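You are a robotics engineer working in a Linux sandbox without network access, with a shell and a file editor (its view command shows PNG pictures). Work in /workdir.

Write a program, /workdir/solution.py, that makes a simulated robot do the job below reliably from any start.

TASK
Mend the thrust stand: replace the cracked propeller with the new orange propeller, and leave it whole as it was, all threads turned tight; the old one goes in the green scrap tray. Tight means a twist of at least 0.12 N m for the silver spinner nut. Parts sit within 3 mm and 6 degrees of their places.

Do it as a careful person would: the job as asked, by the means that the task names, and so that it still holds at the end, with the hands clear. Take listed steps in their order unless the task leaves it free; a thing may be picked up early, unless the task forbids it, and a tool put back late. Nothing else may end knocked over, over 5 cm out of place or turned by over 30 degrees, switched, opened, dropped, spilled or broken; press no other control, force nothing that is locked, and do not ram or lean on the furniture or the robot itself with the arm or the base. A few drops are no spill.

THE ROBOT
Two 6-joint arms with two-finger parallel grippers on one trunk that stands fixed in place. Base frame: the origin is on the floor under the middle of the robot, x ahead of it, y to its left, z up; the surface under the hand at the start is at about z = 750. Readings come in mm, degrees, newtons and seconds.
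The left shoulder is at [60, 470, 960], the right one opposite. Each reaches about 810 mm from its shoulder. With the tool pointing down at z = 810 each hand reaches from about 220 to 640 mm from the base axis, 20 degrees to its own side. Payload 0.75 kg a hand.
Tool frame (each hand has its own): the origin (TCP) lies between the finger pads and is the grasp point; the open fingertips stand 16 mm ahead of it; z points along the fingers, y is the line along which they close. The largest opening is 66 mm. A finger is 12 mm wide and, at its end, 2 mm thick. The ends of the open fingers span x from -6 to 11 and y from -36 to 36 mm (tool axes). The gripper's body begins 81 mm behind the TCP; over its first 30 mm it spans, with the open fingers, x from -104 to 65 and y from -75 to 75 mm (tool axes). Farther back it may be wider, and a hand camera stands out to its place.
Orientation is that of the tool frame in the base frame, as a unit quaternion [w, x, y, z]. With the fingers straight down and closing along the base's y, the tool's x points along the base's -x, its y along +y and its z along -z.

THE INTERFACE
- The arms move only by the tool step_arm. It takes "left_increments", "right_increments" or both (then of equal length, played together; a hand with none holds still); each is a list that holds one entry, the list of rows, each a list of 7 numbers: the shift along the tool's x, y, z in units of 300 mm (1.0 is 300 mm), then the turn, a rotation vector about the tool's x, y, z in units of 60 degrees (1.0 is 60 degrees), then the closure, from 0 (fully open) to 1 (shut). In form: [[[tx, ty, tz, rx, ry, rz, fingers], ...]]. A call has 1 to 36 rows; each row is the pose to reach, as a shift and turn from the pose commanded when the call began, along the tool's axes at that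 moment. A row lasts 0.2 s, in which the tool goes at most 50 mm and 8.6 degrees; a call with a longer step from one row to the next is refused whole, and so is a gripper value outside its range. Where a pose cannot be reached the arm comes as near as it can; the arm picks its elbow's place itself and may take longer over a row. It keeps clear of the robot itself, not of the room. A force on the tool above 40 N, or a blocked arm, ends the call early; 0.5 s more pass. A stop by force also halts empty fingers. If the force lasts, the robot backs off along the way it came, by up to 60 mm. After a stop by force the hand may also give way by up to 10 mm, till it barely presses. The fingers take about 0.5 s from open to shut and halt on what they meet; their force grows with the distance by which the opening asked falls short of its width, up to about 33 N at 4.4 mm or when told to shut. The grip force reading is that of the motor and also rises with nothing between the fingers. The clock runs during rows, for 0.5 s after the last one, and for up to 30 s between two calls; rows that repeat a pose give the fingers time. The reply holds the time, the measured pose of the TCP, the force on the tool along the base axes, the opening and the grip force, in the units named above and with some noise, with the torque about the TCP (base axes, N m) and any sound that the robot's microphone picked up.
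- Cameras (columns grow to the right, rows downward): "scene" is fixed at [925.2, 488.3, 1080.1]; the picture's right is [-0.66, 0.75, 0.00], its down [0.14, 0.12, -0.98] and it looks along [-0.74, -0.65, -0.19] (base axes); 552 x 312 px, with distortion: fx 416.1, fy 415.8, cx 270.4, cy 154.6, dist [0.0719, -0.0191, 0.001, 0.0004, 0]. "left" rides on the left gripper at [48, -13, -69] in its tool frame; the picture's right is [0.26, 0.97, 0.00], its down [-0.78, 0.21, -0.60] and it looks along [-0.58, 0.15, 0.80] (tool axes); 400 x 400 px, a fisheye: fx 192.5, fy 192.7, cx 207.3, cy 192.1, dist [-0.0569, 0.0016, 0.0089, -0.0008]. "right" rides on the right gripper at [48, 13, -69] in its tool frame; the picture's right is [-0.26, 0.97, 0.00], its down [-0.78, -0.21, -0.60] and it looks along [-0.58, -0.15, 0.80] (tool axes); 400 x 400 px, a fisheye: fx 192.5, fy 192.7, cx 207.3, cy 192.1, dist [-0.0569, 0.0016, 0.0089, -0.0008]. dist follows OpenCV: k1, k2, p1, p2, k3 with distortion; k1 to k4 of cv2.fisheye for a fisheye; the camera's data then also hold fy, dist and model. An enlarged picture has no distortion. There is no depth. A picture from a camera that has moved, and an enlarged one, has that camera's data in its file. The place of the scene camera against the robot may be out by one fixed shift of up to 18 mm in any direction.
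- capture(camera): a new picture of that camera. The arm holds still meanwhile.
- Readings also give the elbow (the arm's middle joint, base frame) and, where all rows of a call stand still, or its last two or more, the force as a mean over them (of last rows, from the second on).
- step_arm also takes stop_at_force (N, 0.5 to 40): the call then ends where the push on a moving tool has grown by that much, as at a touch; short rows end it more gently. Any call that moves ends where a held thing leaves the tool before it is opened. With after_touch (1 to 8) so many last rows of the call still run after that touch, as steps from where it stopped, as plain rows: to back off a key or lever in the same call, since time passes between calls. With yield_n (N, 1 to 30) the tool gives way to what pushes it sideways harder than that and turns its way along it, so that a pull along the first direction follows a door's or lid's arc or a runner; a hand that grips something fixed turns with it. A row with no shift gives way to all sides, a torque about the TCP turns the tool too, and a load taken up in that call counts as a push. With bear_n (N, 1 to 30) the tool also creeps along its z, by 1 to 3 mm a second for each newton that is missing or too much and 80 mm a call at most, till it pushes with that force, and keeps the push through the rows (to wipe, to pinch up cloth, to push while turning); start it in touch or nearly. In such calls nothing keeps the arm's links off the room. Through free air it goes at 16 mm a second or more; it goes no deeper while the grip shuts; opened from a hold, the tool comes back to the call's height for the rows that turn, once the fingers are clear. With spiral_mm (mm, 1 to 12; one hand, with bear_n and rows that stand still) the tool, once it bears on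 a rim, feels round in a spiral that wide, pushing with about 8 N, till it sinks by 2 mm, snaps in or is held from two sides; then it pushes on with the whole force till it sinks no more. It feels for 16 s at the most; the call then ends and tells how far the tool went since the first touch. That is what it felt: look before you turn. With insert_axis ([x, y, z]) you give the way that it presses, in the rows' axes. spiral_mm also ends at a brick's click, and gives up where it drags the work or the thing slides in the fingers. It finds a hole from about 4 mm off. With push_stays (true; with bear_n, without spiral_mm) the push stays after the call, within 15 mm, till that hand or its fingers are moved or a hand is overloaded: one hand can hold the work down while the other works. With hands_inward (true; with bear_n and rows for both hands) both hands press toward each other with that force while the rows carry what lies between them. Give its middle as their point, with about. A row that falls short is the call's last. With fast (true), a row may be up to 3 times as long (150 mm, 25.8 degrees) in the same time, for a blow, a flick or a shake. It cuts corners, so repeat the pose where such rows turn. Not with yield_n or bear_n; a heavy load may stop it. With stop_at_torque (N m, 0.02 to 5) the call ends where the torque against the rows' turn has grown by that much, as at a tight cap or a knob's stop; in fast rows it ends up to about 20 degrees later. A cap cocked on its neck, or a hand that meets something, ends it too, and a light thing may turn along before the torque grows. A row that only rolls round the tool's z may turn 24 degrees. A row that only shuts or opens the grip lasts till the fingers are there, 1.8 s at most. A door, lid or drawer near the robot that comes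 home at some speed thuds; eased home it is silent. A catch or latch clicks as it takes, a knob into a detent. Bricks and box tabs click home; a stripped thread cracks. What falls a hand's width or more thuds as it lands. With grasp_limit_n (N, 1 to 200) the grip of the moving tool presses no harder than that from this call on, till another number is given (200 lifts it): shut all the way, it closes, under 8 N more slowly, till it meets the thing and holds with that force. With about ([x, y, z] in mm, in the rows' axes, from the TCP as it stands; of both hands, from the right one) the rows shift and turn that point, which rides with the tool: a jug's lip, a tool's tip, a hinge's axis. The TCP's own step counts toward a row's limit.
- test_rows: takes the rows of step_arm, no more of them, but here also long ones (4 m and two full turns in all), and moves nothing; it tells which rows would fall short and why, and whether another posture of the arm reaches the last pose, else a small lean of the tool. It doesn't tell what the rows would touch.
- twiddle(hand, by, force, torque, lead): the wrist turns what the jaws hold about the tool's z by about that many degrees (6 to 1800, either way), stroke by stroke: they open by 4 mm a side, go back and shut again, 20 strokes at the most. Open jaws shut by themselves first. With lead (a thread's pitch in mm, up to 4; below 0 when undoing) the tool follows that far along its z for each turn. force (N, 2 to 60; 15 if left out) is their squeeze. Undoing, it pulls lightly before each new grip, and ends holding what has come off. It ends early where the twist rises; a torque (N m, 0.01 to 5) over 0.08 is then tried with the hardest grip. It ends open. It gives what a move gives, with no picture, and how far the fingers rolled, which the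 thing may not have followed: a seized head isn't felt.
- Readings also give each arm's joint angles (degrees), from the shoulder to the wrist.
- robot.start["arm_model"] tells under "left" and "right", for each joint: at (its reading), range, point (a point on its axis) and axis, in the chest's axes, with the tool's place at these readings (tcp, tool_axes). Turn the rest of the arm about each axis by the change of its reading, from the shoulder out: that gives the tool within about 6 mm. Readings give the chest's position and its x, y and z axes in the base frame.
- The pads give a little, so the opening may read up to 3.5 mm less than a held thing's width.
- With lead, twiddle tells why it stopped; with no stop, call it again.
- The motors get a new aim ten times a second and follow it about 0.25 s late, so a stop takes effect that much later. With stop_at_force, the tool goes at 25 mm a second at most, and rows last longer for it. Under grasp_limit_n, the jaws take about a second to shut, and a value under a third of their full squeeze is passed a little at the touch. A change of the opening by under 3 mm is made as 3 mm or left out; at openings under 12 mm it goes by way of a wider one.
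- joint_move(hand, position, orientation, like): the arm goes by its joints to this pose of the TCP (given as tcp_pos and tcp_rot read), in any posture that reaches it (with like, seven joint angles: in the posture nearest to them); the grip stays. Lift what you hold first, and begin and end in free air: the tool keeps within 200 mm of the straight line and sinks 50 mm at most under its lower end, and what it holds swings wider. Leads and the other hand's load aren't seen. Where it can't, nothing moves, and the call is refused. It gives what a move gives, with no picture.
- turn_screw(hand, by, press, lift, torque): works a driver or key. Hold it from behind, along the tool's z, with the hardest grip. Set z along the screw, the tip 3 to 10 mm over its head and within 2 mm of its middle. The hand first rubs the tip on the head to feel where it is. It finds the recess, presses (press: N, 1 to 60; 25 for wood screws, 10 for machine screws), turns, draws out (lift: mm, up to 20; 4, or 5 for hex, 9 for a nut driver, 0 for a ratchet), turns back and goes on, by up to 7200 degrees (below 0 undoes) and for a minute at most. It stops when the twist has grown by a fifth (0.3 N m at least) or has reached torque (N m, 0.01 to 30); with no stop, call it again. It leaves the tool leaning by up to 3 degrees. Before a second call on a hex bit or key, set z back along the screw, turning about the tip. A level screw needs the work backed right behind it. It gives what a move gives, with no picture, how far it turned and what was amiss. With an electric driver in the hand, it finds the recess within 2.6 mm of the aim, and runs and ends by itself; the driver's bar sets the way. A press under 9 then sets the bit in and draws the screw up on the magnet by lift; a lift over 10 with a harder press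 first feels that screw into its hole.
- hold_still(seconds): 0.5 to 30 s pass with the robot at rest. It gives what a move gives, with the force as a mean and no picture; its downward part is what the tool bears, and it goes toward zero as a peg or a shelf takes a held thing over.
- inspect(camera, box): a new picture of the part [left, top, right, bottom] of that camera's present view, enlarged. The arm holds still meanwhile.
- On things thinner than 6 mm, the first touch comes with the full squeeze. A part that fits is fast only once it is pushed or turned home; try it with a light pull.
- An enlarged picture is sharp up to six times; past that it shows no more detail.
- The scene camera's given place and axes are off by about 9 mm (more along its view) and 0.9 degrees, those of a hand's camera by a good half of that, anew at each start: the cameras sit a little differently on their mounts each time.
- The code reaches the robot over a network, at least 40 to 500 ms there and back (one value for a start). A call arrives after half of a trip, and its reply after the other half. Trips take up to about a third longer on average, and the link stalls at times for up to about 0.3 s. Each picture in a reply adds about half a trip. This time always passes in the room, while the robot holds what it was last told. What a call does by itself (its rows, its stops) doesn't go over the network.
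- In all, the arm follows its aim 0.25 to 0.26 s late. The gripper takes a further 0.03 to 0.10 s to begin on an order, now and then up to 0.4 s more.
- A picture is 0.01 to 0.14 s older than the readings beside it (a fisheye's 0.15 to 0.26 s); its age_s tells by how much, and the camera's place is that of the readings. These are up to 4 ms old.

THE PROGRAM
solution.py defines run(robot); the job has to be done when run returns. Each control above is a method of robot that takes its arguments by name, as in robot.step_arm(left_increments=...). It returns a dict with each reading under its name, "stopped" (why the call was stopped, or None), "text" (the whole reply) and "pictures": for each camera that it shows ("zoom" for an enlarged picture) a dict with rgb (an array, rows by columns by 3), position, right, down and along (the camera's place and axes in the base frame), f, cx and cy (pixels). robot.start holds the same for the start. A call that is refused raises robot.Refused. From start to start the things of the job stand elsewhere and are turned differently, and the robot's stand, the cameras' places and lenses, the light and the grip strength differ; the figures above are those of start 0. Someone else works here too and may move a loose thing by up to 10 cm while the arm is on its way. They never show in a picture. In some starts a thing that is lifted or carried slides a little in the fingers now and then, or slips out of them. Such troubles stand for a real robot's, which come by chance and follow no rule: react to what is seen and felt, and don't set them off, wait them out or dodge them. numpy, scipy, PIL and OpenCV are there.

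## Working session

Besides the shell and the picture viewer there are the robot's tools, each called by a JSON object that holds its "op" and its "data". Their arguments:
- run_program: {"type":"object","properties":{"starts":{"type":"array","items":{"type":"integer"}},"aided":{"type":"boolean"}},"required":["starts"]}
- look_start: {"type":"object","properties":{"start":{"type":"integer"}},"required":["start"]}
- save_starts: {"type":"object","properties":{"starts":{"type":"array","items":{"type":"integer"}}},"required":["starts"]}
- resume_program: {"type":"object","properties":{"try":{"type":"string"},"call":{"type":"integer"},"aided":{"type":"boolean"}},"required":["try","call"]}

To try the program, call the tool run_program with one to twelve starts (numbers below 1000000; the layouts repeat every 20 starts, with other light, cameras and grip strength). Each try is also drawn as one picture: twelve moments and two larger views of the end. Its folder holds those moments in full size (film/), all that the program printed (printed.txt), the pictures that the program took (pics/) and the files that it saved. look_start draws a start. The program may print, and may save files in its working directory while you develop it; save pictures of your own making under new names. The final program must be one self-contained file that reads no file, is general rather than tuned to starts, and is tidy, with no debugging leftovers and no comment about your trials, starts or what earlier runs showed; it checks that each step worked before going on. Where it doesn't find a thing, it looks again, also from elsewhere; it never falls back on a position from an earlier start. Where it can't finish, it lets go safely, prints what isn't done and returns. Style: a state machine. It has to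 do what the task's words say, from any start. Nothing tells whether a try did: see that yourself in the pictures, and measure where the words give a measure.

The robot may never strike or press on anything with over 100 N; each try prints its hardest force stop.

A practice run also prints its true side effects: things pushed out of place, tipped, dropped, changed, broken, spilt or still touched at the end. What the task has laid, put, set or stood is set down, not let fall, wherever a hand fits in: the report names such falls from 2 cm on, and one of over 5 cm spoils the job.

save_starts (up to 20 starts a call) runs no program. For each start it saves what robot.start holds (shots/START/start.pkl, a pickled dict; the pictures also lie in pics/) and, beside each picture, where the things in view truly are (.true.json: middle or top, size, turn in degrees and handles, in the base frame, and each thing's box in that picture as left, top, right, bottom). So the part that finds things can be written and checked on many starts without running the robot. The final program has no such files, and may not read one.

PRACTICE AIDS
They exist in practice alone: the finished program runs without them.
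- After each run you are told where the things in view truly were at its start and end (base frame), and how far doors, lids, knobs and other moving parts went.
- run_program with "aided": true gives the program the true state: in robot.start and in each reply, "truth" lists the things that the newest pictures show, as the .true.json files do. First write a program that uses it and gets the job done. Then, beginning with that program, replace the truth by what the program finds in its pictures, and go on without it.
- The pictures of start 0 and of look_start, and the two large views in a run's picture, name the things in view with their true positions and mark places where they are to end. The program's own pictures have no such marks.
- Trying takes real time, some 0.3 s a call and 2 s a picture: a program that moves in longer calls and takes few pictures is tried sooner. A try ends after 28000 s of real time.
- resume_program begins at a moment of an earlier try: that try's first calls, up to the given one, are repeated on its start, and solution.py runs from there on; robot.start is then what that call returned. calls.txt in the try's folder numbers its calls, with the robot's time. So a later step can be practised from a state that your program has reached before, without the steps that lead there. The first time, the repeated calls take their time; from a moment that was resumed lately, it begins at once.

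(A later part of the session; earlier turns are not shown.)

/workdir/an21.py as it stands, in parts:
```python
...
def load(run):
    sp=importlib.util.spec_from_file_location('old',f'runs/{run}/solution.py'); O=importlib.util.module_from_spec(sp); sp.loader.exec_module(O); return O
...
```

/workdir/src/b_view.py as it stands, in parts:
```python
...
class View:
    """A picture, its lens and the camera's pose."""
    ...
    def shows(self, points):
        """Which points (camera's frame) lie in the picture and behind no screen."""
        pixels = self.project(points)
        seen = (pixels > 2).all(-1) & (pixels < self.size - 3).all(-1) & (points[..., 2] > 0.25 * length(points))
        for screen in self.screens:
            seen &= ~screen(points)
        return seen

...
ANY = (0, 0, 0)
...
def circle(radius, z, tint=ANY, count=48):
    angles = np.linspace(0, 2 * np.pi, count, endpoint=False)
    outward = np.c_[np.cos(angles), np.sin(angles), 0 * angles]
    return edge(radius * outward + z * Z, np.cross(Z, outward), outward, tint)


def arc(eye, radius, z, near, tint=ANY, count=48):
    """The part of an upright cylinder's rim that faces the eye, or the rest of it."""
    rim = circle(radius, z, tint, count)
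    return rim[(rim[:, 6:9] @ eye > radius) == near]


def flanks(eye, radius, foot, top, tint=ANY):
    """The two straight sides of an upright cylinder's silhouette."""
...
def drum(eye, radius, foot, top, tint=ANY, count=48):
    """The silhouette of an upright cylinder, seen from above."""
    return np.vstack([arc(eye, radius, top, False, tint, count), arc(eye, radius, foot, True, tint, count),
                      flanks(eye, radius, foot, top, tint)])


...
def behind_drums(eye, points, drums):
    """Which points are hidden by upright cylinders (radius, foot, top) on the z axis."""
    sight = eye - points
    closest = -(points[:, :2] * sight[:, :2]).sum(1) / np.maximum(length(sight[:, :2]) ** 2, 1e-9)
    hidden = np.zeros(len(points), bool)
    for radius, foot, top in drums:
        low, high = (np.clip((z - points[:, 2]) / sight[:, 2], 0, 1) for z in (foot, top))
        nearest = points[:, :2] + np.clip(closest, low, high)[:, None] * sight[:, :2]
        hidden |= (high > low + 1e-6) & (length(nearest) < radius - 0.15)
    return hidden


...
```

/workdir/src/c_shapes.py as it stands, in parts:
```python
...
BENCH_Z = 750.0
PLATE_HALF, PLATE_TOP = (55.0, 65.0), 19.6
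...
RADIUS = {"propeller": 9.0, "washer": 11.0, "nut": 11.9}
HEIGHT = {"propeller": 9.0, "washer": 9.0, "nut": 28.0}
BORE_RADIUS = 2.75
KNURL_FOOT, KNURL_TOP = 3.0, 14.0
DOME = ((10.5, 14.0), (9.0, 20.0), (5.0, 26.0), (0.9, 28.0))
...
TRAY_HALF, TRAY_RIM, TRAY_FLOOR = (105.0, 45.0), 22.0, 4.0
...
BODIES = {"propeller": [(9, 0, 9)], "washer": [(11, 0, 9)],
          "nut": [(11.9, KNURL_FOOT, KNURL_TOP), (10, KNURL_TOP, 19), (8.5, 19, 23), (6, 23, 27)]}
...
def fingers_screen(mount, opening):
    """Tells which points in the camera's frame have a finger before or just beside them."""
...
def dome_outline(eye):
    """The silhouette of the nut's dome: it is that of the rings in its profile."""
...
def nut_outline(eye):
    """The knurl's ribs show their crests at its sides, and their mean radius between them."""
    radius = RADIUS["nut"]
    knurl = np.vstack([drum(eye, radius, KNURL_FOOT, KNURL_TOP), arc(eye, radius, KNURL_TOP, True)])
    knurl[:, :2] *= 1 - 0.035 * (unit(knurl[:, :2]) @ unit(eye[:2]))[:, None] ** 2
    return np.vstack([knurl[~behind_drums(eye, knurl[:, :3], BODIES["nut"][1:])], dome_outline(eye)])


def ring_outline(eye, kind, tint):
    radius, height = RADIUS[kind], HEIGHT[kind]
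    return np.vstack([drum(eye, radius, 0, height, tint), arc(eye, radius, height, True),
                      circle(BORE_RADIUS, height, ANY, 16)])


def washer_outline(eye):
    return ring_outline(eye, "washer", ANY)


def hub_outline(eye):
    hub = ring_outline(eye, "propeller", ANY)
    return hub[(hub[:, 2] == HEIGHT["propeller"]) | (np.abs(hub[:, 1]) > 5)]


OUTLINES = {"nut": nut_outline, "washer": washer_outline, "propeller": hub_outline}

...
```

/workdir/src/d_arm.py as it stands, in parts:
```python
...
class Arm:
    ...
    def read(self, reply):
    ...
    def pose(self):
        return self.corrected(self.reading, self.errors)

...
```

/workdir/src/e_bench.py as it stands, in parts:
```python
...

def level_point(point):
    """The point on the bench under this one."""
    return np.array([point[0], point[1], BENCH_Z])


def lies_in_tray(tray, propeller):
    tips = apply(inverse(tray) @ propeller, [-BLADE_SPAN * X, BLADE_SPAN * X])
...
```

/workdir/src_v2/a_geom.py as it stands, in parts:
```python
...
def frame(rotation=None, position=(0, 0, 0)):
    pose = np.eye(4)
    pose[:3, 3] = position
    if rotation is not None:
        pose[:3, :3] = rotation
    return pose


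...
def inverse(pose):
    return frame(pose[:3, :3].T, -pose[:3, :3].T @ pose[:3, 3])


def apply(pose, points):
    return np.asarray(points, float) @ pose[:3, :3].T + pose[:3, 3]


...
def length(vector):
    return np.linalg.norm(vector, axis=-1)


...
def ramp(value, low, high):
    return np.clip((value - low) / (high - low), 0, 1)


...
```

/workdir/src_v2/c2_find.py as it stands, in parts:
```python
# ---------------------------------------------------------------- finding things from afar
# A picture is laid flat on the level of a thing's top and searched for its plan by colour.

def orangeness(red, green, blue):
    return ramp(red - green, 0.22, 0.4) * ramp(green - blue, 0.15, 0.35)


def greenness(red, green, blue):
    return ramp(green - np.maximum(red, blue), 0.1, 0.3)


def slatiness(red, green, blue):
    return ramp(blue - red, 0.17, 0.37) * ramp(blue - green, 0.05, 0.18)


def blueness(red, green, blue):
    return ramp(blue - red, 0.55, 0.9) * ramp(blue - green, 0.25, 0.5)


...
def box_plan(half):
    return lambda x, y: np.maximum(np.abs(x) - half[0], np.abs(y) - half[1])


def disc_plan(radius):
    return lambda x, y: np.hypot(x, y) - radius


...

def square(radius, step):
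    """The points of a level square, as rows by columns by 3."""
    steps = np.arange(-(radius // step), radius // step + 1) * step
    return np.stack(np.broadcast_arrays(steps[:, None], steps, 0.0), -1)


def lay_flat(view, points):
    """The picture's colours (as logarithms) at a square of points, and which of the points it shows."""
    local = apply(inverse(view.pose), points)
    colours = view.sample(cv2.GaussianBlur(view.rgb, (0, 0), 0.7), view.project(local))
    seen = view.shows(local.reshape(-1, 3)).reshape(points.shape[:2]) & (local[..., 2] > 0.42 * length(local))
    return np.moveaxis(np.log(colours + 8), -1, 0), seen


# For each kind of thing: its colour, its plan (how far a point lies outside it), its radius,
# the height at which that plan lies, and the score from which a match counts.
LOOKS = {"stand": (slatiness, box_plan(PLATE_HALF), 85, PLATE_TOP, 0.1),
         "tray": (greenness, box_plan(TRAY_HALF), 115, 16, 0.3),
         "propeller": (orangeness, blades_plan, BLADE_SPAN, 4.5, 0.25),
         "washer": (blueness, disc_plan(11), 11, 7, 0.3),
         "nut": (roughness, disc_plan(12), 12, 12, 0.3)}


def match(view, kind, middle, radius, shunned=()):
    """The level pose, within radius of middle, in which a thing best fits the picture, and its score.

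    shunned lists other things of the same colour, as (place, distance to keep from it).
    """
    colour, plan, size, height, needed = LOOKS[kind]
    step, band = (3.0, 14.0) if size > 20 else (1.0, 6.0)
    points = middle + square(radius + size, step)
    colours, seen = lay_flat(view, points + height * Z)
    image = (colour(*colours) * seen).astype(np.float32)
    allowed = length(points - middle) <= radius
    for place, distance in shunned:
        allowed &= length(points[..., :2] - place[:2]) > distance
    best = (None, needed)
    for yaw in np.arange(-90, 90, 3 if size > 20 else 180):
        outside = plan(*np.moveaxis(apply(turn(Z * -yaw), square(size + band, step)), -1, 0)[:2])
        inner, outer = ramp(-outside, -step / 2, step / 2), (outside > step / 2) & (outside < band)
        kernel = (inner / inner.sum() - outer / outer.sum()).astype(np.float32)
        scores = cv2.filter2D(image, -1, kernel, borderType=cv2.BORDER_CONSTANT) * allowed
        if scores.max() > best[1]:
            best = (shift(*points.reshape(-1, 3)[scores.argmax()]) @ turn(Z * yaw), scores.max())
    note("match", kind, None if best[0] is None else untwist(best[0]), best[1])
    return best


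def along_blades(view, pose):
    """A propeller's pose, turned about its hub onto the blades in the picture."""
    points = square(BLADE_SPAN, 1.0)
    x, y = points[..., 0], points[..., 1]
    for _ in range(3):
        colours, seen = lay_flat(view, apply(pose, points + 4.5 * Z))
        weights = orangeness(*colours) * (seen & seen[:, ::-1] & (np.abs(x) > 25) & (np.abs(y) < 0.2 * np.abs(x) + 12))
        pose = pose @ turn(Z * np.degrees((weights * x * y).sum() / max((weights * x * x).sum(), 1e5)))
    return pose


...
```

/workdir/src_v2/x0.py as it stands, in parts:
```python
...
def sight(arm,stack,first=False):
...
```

View /workdir/tmp/a.png

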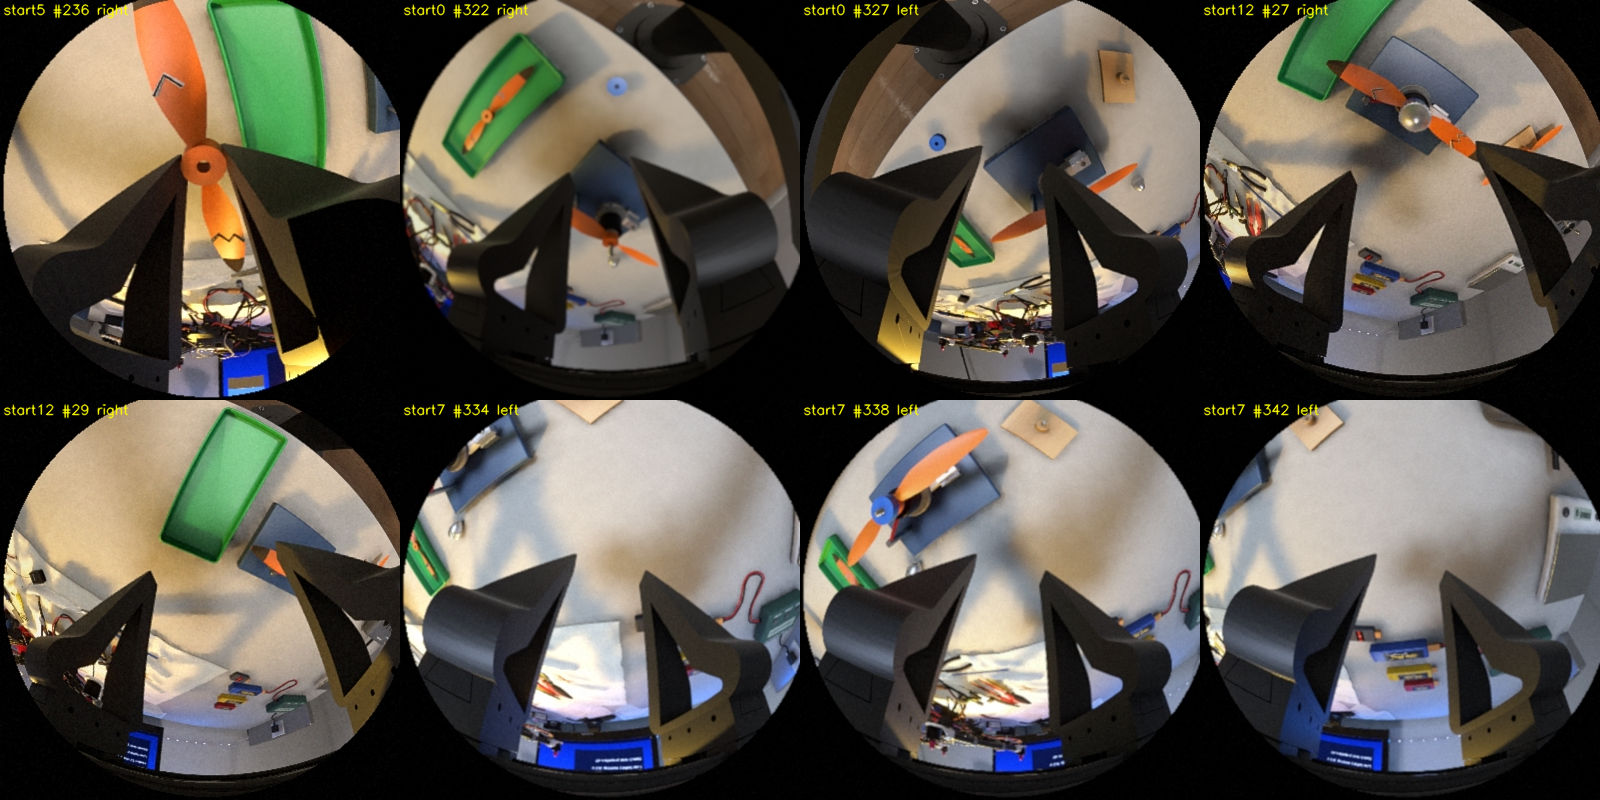

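```bash
cd /workdir && python3 - <<'EOF'
def sub(p,*pairs):
    s=open(p).read()
    for a,b in pairs:
        assert s.count(a)==1,(p,a[:60],s.count(a))
        s=s.replace(a,b)
    open(p,'w').write(s)
sub('src/b_view.py',
('''    """The silhouette of an upright cylinder, seen from above."""
    return np.vstack([arc(eye, radius, top, False, tint, count), arc(eye, radius, foot, True, tint, count),
                      flanks(eye, radius, foot, top, tint)])''',
'''    """The silhouette of an upright cylinder."""
    return np.vstack([arc(eye, radius, top, eye[2] < top, tint, count), flanks(eye, radius, foot, top, tint),
                      arc(eye, radius, foot, eye[2] > foot, tint, count)])'''),
("        low, high = (np.clip((z - points[:, 2]) / sight[:, 2], 0, 1) for z in (foot, top))\n",
 "        low, high = np.sort([np.clip((z - points[:, 2]) / sight[:, 2], 0, 1) for z in (foot, top)], axis=0)\n"))
sub('src/c_shapes.py',
('''    return np.vstack([knurl[~behind_drums(eye, knurl[:, :3], BODIES["nut"][1:])], dome_outline(eye)])''',
'''    ends = np.vstack([dome_outline(eye), drum(eye, COLLAR_RADIUS, 0, KNURL_FOOT)])
    return np.vstack([knurl[~behind_drums(eye, knurl[:, :3], BODIES["nut"][1:])],
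                      ends[~behind_drums(eye, ends[:, :3], BODIES["nut"][:1])]])'''),
('KNURL_FOOT, KNURL_TOP = 3.0, 14.0','COLLAR_RADIUS, KNURL_FOOT, KNURL_TOP = 8.5, 3.0, 14.0'),
('''def ring_outline(eye, kind, tint):
    radius, height = RADIUS[kind], HEIGHT[kind]
    return np.vstack([drum(eye, radius, 0, height, tint), arc(eye, radius, height, True),
                      circle(BORE_RADIUS, height, ANY, 16)])


def washer_outline(eye):
    return ring_outline(eye, "washer", ANY)


def hub_outline(eye):
    hub = ring_outline(eye, "propeller", ANY)
''','''def ring_outline(eye, kind="washer"):
    radius, height = RADIUS[kind], HEIGHT[kind]
    face = height if eye[2] > 0 else 0
    return np.vstack([drum(eye, radius, 0, height), arc(eye, radius, face, True), circle(BORE_RADIUS, face, ANY, 16)])


def hub_outline(eye):
    hub = ring_outline(eye, "propeller")
'''),
('"washer": washer_outline','"washer": ring_outline'))
sub('src/c2_find.py',
('''# A picture is laid flat on the level of a thing's top and searched for its plan by colour.
''','''# A picture is laid flat on the level of a thing's top and searched for its plan by colour.
# Colours are logarithms, taken against the colour of the bench.
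'''),
('ramp(red - green, 0.22, 0.4) * ramp(green - blue, 0.15, 0.35)','ramp(red - green, 0.13, 0.3) * ramp(green - blue, 0.05, 0.25)'),
('ramp(green - np.maximum(red, blue), 0.1, 0.3)','ramp(green - np.maximum(red, blue), 0.12, 0.3)'),
('ramp(blue - red, 0.17, 0.37) * ramp(blue - green, 0.05, 0.18)','ramp(blue - red, 0.2, 0.36) * ramp(blue - green, 0.1, 0.2)'),
('ramp(blue - red, 0.55, 0.9) * ramp(blue - green, 0.25, 0.5)','ramp(blue - red, 0.25, 1.1)'),
('''def lay_flat(view, points):
    """The picture's colours (as logarithms) at a square of points, and which of the points it shows."""
''','''def lay_flat(view, points):
    """The picture's colours at a square of points, and which of the points it shows."""
'''),
('''# For each kind of thing''','''def coloured(view, points, colour):
    """How much each of a square of points has a colour, and which of the points the picture shows."""
    bench, seen = lay_flat(view, level_point(view.pose[:3, 3] + 50 * view.pose[:3, 2]) + square(200, 8.0))
    bench = bench[:, seen]
    white = np.median(bench[:, bench.sum(0) >= np.median(bench.sum(0))], axis=1)
    colours, seen = lay_flat(view, points)
    return (colour(*(colours - white[:, None, None])) * seen).astype(np.float32), seen


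# For each kind of thing'''),
('box_plan(PLATE_HALF), 85, PLATE_TOP, 0.1)','box_plan(PLATE_HALF), 85, PLATE_TOP, 0.15)'),
('115, 16, 0.3)','115, TRAY_RIM - 2, 0.3)'),
('disc_plan(11), 11, 7, 0.3)','disc_plan(11), 11, 7, 0.1)'),
('disc_plan(12), 12, 12, 0.3)','disc_plan(12), 12, 12, 0.15)'),
('''def match(view, kind, middle, radius, shunned=()):
    """The level pose, within radius of middle, in which a thing best fits the picture, and its score.

    shunned lists other things of the same colour, as (place, distance to keep from it).
    """''','''def match(view, kind, middle, radius, shunned=(), far=np.inf):
    """The level pose, within radius of middle, in which a thing best fits the picture, and its score.

    shunned lists look-alikes, as (place, distance to keep from it). The search ends at x = far.
    """'''),
('''    colours, seen = lay_flat(view, points + height * Z)
    image = (colour(*colours) * seen).astype(np.float32)
    allowed = length(points - middle) <= radius
''','''    image = coloured(view, points + height * Z, colour)[0]
    allowed = (length(points - middle) <= radius) & (points[..., 0] < far)
'''),
('''        colours, seen = lay_flat(view, apply(pose, points + 4.5 * Z))
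        weights = orangeness(*colours) * (seen & seen[:, ::-1] & (np.abs(x) > 25) & (np.abs(y) < 0.2 * np.abs(x) + 12))
''','''        orange, seen = coloured(view, apply(pose, points + 4.5 * Z), orangeness)
        weights = orange * (seen[:, ::-1] & (np.abs(x) > 25) & (np.abs(y) < 0.2 * np.abs(x) + 12))
'''),
('''def square(radius, step):''','''def level_point(point):
    """The point on the bench under this one."""
    return np.array([point[0], point[1], BENCH_Z])


def square(radius, step):'''))
sub('src/e_bench.py',('''def level_point(point):
    """The point on the bench under this one."""
    return np.array([point[0], point[1], BENCH_Z])


''',''))
EOF
./build.sh && cat > an23.py <<'EOF'
# match scores on all whole views of runs, against the truth
from tools import *
import sys
NAMES={'thrust stand':'stand','green scrap tray':'tray','new orange propeller':'propeller','cracked propeller':'propeller','blue thrust washer':'washer','silver spinner nut':'nut'}
res={}
for run in sys.argv[1:]:
    st,calls=pickle.load(open(run+'/log.pkl','rb')); T={}
    for i,(n,k,rep) in enumerate([('s',{},st)]+calls):
        if isinstance(rep,tuple): continue
        for t in rep.get('truth') or []:
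            if 'centre' in t and t['name'] in NAMES: T[t['name']]=t
        if n!='capture': continue
        cam=k['camera']; v=View(rep['pictures'][cam])
        if v.pose[2,3]<940 or rep[cam+'_opening']<25: continue
        w,*q=rep[cam+'_tcp_rot']; tool=frame(Rotation.from_quat([*q,w]).as_matrix(),rep[cam+'_tcp_pos'])
        v.screens=[fingers_screen(inverse(tool)@v.pose,rep[cam+'_opening'])]
        for name,t in T.items():
            kind=NAMES[name]; c=np.array([*t['centre'][:2],t['foot_top_z'][0]])
            if kind in('washer','nut') and c[2]>800: continue
            loc=apply(inverse(v.pose),c[None]+Z*8)
            if not v.shows(loc)[0] or length(c[:2]-v.pose[:2,3])>130: continue
            sh=[(np.array(T['thrust stand']['centre']),30)] if kind in('washer','nut') else []
            p,sc=match(v,kind,c,150 if kind!='propeller' else 70,sh,T['thrust stand']['centre'][0]+200)
            res.setdefault((name,run[5:]),[]).append('-' if p is None else '%.2f%s'%(sc,'' if length(p[:2,3]-c[:2])<35 else '!%d(#%d)'%(length(p[:2,3]-c[:2]),i)))
for k in sorted(res): print(k[0][:9],k[1],' '.join(res[k][:14]))
EOF
python3 an23.py runs/020_* runs/019_start7
```

```text
Traceback (most recent call last):
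  File "/workdir/an23.py", line 14, in <module>
    if v.pose[2,3]<940 or rep[cam+'_opening']<25: continue
                          ~~~^^^^^^^^^^^^^^^^
KeyError: 'right_opening'
```

```bash
cd /workdir && ls && wc -l src/*.py && cat build.sh v.sh && cat src/a_geom.py src/b_view.py
```

```text
an1.py
an10.py
an11.py
an12.py
an13.py
an14.py
an15.py
an16.py
an17.py
an18.py
an19.py
an2.py
an20.py
an21.py
an22.py
an23.py
an3.py
an4.py
an5.py
an6.py
an7.py
an8.py
an9.py
build.sh
lib0.py
mont.py
pics
runs
shots
solution.py
src
src_v1
src_v2
start0
survey.py
t1.py
tmp
tools.py
v.sh
vis0.py
  108 src/a_geom.py
  241 src/b_view.py
  121 src/c2_find.py
  138 src/c_shapes.py
  263 src/d_arm.py
   36 src/dev.py
  200 src/e_bench.py
  487 src/f_job.py
   24 src/x0.py
   27 src/x1.py
   51 src/x2.py
   21 src/x3.py
   19 src/x4.py
   34 src/x5.py
   40 src/x6.py
 1810 total
#!/bin/bash
cd /workdir/src; cat a_geom.py b_view.py c_shapes.py c2_find.py d_arm.py e_bench.py f_job.py "$@" dev.py > ../solution.py; cd ..; python3 -c "import solution"
#!/bin/bash
# brief view of a run's notes
grep -v "    #\|settle\|slide\|T#\|^see_stand\|^match\|^fit_part" runs/$1/notes.txt | cut -c1-${2:-140}
"""Mend the thrust stand: swap the cracked propeller for the new one.

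Lengths are in mm and angles in degrees. Poses are 4 x 4 matrices. The arms'
readings are off by some millimetres and degrees, so each arm corrects them from
what its hand camera sees: first its own fingers, then the stand, whose shape is
fitted to the edges in the picture. The job itself is the state machine in Job.
"""
import cv2
import numpy as np
from scipy.optimize import least_squares
from scipy.spatial.transform import Rotation

X, Y, Z = np.eye(3)


class Mishap(Exception):
    """A step did not work, but may if it is begun again."""


# ---------------------------------------------------------------- geometry

def frame(rotation=None, position=(0, 0, 0)):
    pose = np.eye(4)
    pose[:3, 3] = position
    if rotation is not None:
        pose[:3, :3] = rotation
    return pose


def shift(x=0.0, y=0.0, z=0.0):
    return frame(None, (x, y, z))


def turn(vector):
    """The pose that turns by a rotation vector."""
    return frame(Rotation.from_rotvec(vector, degrees=True).as_matrix())


def twist(six):
    """The pose made of a shift and a rotation vector."""
    return shift(*six[:3]) @ turn(six[3:])


def turn_of(pose):
    return Rotation.from_matrix(pose[:3, :3]).as_rotvec(degrees=True)


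def untwist(pose):
    return np.r_[pose[:3, 3], turn_of(pose)]


def inverse(pose):
    return frame(pose[:3, :3].T, -pose[:3, :3].T @ pose[:3, 3])


def apply(pose, points):
    return np.asarray(points, float) @ pose[:3, :3].T + pose[:3, 3]


def difference(goal, pose):
    """The shift and the turn from pose to goal, along their common axes."""
    return np.r_[goal[:3, 3] - pose[:3, 3], turn_of(goal @ inverse(pose))]


def displaced(pose, six):
    """The pose shifted, and turned about its own origin, along the outer axes."""
    return frame(turn(six[3:])[:3, :3] @ pose[:3, :3], pose[:3, 3] + six[:3])


def length(vector):
    return np.linalg.norm(vector, axis=-1)


def unit(vector):
    vector = np.asarray(vector, float)
    return vector / np.maximum(length(vector), 1e-9)[..., None]


def heading(vector):
    return np.degrees(np.arctan2(vector[1], vector[0]))


def wrapped(angle, period=360.0):
    return (angle + period / 2) % period - period / 2


def lean_of(axis):
    """How far an axis leans from the vertical."""
    return np.degrees(np.arccos(np.clip(axis[2], -1, 1)))


def from_axes(columns, position):
    return frame(Rotation.from_matrix(np.array(columns, float).T).as_matrix(), position)


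def grid(radius, step):
    steps = np.arange(-(radius // step), radius // step + 1) * step
    return np.stack(np.meshgrid(steps, steps), -1).reshape(-1, 2)


def ramp(value, low, high):
    return np.clip((value - low) / (high - low), 0, 1)


def jacobian(function, at, step=1e-2):
    value = function(at)
    return value, np.array([(function(at + step * e) - value) / step for e in np.eye(len(at))]).T


# ---------------------------------------------------------------- pictures

class View:
    """A picture, its lens and the camera's pose."""

    def __init__(self, picture):
        self.rgb = np.asarray(picture["rgb"], np.float32)
        self.size = np.array(self.rgb.shape[1::-1])
        self.focal = np.array([picture["f"], picture.get("fy", picture["f"])])
        self.centre = np.array([picture["cx"], picture["cy"]])
        self.lens = picture.get("model")
        self.dist = np.array(picture.get("dist", np.zeros(5)), float)
        self.pose = from_axes([picture[k] for k in ("right", "down", "along")], picture["position"])
        self.screens = []

    def project(self, points):
        """The pixels of points that are given in the camera's frame."""
        points = np.asarray(points, float)
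        flat, depth, k = points[..., :2], points[..., 2], self.dist
        if self.lens == "fisheye":
            angle = np.arctan2(length(flat), depth)
            flat = unit(flat) * (angle * np.polyval([*k[::-1], 1], angle ** 2))[..., None]
        else:
            flat = flat / np.maximum(depth, 1e-3)[..., None]
            r2 = np.minimum(length(flat) ** 2, 2)
            flat = flat * np.polyval([k[4], k[1], k[0], 1], r2)[..., None]
        return self.centre + self.focal * flat

    def pixels(self, points):
        return self.project(apply(inverse(self.pose), points))

    def rays(self, pixels):
        """The directions in which these pixels look, in the camera's frame."""
        pixels = np.asarray(pixels, float).reshape(-1, 1, 2)
        flat = (pixels - self.centre) / self.focal
        if self.lens == "fisheye":
            angles = np.linspace(0, 1.5, 200)
            angle = np.interp(length(flat), angles * np.polyval([*self.dist[::-1], 1], angles ** 2), angles)
            return np.c_[unit(flat[:, 0]) * np.sin(angle), np.cos(angle)]
        flat = cv2.undistortPoints(flat, np.eye(3), self.dist)
        return unit(np.c_[flat[:, 0], np.ones(len(flat))])

    def on_level(self, pixels, z):
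        """Where the pixels' rays meet the level z."""
        rays = self.rays(pixels) @ self.pose[:3, :3].T
        return self.pose[:3, 3] + rays * ((z - self.pose[2, 3]) / np.minimum(rays[:, 2:], -1e-3))

    def shows(self, points):
        """Which points (camera's frame) lie in the picture and behind no screen."""
        pixels = self.project(points)
        seen = (pixels > 2).all(-1) & (pixels < self.size - 3).all(-1) & (points[..., 2] > 0.25 * length(points))
        for screen in self.screens:
            seen &= ~screen(points)
        return seen

    def sample(self, image, pixels):
        maps = np.moveaxis(np.clip(pixels, -1e4, 1e4), -1, 0).astype(np.float32, order="C")
        return cv2.remap(image, maps[0], maps[1], cv2.INTER_LINEAR, borderMode=cv2.BORDER_REPLICATE)


# ---------------------------------------------------------------- fitting shapes to edges
# An outline is an array with a row for each point on a shape's edges: the point,
# the edge's direction, the outward direction, and a tint: the mix of red, green
# and blue that rises outward across the edge (all zero if it may go either way).

ANY = (0, 0, 0)
DARK = (0.58, 0.58, 0.58)
BLUISH = (0.95, 0.2, -0.25)
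BLUE = (0.8, 0, -0.6)


def edge(points, along, outward, tint=ANY):
    return np.hstack(np.broadcast_arrays(points, unit(along), unit(outward), np.array(tint, float)))


def line(start, end, outward, tint, count):
    start, end = np.array(start, float), np.array(end, float)
    return edge(np.linspace(start, end, count + 2)[1:-1], end - start, outward, tint)


def circle(radius, z, tint=ANY, count=48):
    angles = np.linspace(0, 2 * np.pi, count, endpoint=False)
    outward = np.c_[np.cos(angles), np.sin(angles), 0 * angles]
    return edge(radius * outward + z * Z, np.cross(Z, outward), outward, tint)


def arc(eye, radius, z, near, tint=ANY, count=48):
    """The part of an upright cylinder's rim that faces the eye, or the rest of it."""
    rim = circle(radius, z, tint, count)
    return rim[(rim[:, 6:9] @ eye > radius) == near]


def flanks(eye, radius, foot, top, tint=ANY):
    """The two straight sides of an upright cylinder's silhouette."""
    away = length(eye[:2])
    if away <= radius * 1.05:
        return np.zeros((0, 12))
    sides = [turn(Z * (heading(eye) + sign * np.degrees(np.arccos(radius / away))))[:3, 0] for sign in (-1, 1)]
    return np.vstack([line(radius * s + foot * Z, radius * s + top * Z, s, tint, int(top - foot) // 3 + 1)
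                      for s in sides])


def drum(eye, radius, foot, top, tint=ANY, count=48):
    """The silhouette of an upright cylinder."""
    return np.vstack([arc(eye, radius, top, eye[2] < top, tint, count), flanks(eye, radius, foot, top, tint),
                      arc(eye, radius, foot, eye[2] > foot, tint, count)])


def slab(eye, half, foot, top, rounding, tint, mirrors):
    """The level edges in the silhouette of a box with rounded edges, seen from above.

    A side face that is seen at a grazing angle mirrors the bench, so its edge is left out.
    """
    edges = []
    for out, along, reach, span in ((X, Y, half[0], half[1]), (Y, X, half[1], half[0])):
        for sign in (-1, 1):
            grazing = (sign * out @ eye - reach) / (eye[2] - top)
            below = grazing > 0.015
            if below and grazing < mirrors:
                continue
            middle = sign * out * (reach - rounding) + Z * (foot + rounding if below else top - rounding)
            normal = unit(np.cross(along, middle - eye))
            normal *= np.sign(sign * normal @ out)
            ends = [middle + rounding * normal + end * (span - rounding) * along for end in (-1, 1)]
            edges.append(line(*ends, normal, tint, 24))
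    return np.vstack(edges)


def behind_drums(eye, points, drums):
    """Which points are hidden by upright cylinders (radius, foot, top) on the z axis."""
    sight = eye - points
    closest = -(points[:, :2] * sight[:, :2]).sum(1) / np.maximum(length(sight[:, :2]) ** 2, 1e-9)
    hidden = np.zeros(len(points), bool)
    for radius, foot, top in drums:
        low, high = np.sort([np.clip((z - points[:, 2]) / sight[:, 2], 0, 1) for z in (foot, top)], axis=0)
        nearest = points[:, :2] + np.clip(closest, low, high)[:, None] * sight[:, :2]
        hidden |= (high > low + 1e-6) & (length(nearest) < radius - 0.15)
    return hidden


def edge_pixels(view, pose, outline):
    """The pixels of an outline, and its tangents and outward normals in the picture."""
    pixels, ahead, outside = (view.project(apply(pose, outline[:, :3] + step))
                              for step in (0, 0.2 * outline[:, 3:6], 0.2 * outline[:, 6:9]))
    tangents = unit(ahead - pixels)
    normals = tangents[:, ::-1] * (1, -1)
    return pixels, tangents, normals * np.sign(((outside - pixels) * normals).sum(1))[:, None]


def contrast(slopes, tints):
    """How strongly colour slopes (points x samples x 3) look like the expected edges."""
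    signed = np.einsum("psc,pc->ps", slopes, tints)
    return np.where(tints.any(1)[:, None], signed, length(slopes))


def find_edges(view, pose, outline, reach):
    """The picture's edges within reach pixels of an outline: places, normals and weights."""
    pixels, tangents, normals = edge_pixels(view, pose, outline)
    offsets = np.arange(-reach - 2.5, reach + 2.6, 0.5)
    across = pixels[:, None] + offsets[:, None] * normals[:, None]
    colours = sum(view.sample(view.rgb, across + k * tangents[:, None]) for k in (-1, 0, 1)) / 3
    strength = contrast(colours[:, 4:] - colours[:, :-4] + colours[:, 3:-1] - colours[:, 1:-3], outline[:, 9:])
    before, middle, after, offsets = strength[:, :-2], strength[:, 1:-1], strength[:, 2:], offsets[3:-3]
    peaks = np.where((middle >= before) & (middle > after) & (middle > 8), middle, 0)
    best = np.arange(len(pixels)), np.argmax(peaks * np.exp(-(offsets / reach) ** 2), axis=1)
    bend = np.minimum(before[best] - 2 * middle[best] + after[best], -1e-6)
    offset = offsets[best[1]] + np.clip(0.25 * (before[best] - after[best]) / bend, -0.5, 0.5)
    return pixels + offset[:, None] * normals, normals, np.minimum(peaks[best] / 35, 1)


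def visible_outline(view, pose, shape):
    outline = shape(inverse(pose)[:3, 3])
    return outline[view.shows(apply(pose, outline[:, :3]))] if len(outline) else outline


def fit(view, pose, shape, leeway, reaches=(6, 4, 3, 2, 2), expected=None):
    """Refine a shape's pose in the camera's frame.

    shape(eye) gives the outline as seen from a place in the shape's frame. leeway is
    how far the pose may well lie from the expected one, along and about its own axes.
    Gives the pose, and the share and the number of the outline's points that lie on an edge.
    """
    expected = pose if expected is None else expected
    state = untwist(inverse(expected) @ pose)
    on_edge = np.zeros(1, bool)
    for reach in reaches:
        outline = visible_outline(view, expected @ twist(state), shape)
        if len(outline) < 8:
            return pose, 0.0, 0
        found, normals, weights = find_edges(view, expected @ twist(state), outline, reach)
        stiffness = (0.25 * reach / np.asarray(leeway, float)) ** 2

        def misses(six):
            return ((view.project(apply(expected @ twist(six), outline[:, :3])) - found) * normals).sum(1)

        miss, slope = jacobian(misses, state)
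        for _ in range(5):
            trust = weights / (1 + (miss / (0.3 * reach)) ** 2) ** 2
            step = -np.linalg.solve(slope.T @ (slope * trust[:, None]) + np.diag(stiffness),
                                    slope.T @ (trust * miss) + stiffness * state)
            state, miss = state + step, miss + slope @ step
        on_edge = (np.abs(miss) < 1) & (weights > 0)
    return expected @ twist(state), on_edge.mean(), int(on_edge.sum())


def edge_scores(view, outline, pixels, normals, blur):
    """How well an outline lies on edges at each of several placings (points x placings x 2)."""
    smooth = cv2.GaussianBlur(np.log(view.rgb + 25), (0, 0), 0.8 * blur)
    across = sum(view.sample(cv2.Sobel(smooth, -1, *order) * blur / 8, pixels) * normals[:, k, None, None]
                 for k, order in enumerate(((1, 0), (0, 1))))
    return np.clip(contrast(across, outline[:, 9:]), -0.03, 0.12).mean(0)


def search(view, poses, shape, radius, step):
    """The best of several poses (camera's frame), each slid over the picture by up to radius pixels."""
    slides = grid(radius, step)
    best = (-np.inf, poses[0], None, None)
    for pose in poses:
        outline = visible_outline(view, pose, shape)
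        if len(outline) < 8:
            continue
        pixels, _, normals = edge_pixels(view, pose, outline)
        scores = edge_scores(view, outline, pixels[:, None] + slides, normals, step)
        if scores.max() > best[0]:
            best = (scores.max(), pose, outline[:, :3], pixels + slides[scores.argmax()])
    _, pose, points, pixels = best
    if points is None:
        return pose
    moved = least_squares(lambda s: (view.project(apply(pose, points) + s) - pixels).ravel(), np.zeros(3)).x
    return shift(*moved) @ pose


def pick(view, pose, changes, shape, blur):
    """The best of several small changes to a pose, given in the shape's frame."""
    outline = visible_outline(view, pose, shape)
    if len(outline) < 8:
        return pose
    pixels = view.project(np.stack([apply(pose @ change, outline[:, :3]) for change in changes], 1))
    return pose @ changes[edge_scores(view, outline, pixels, edge_pixels(view, pose, outline)[2], blur).argmax()]
```

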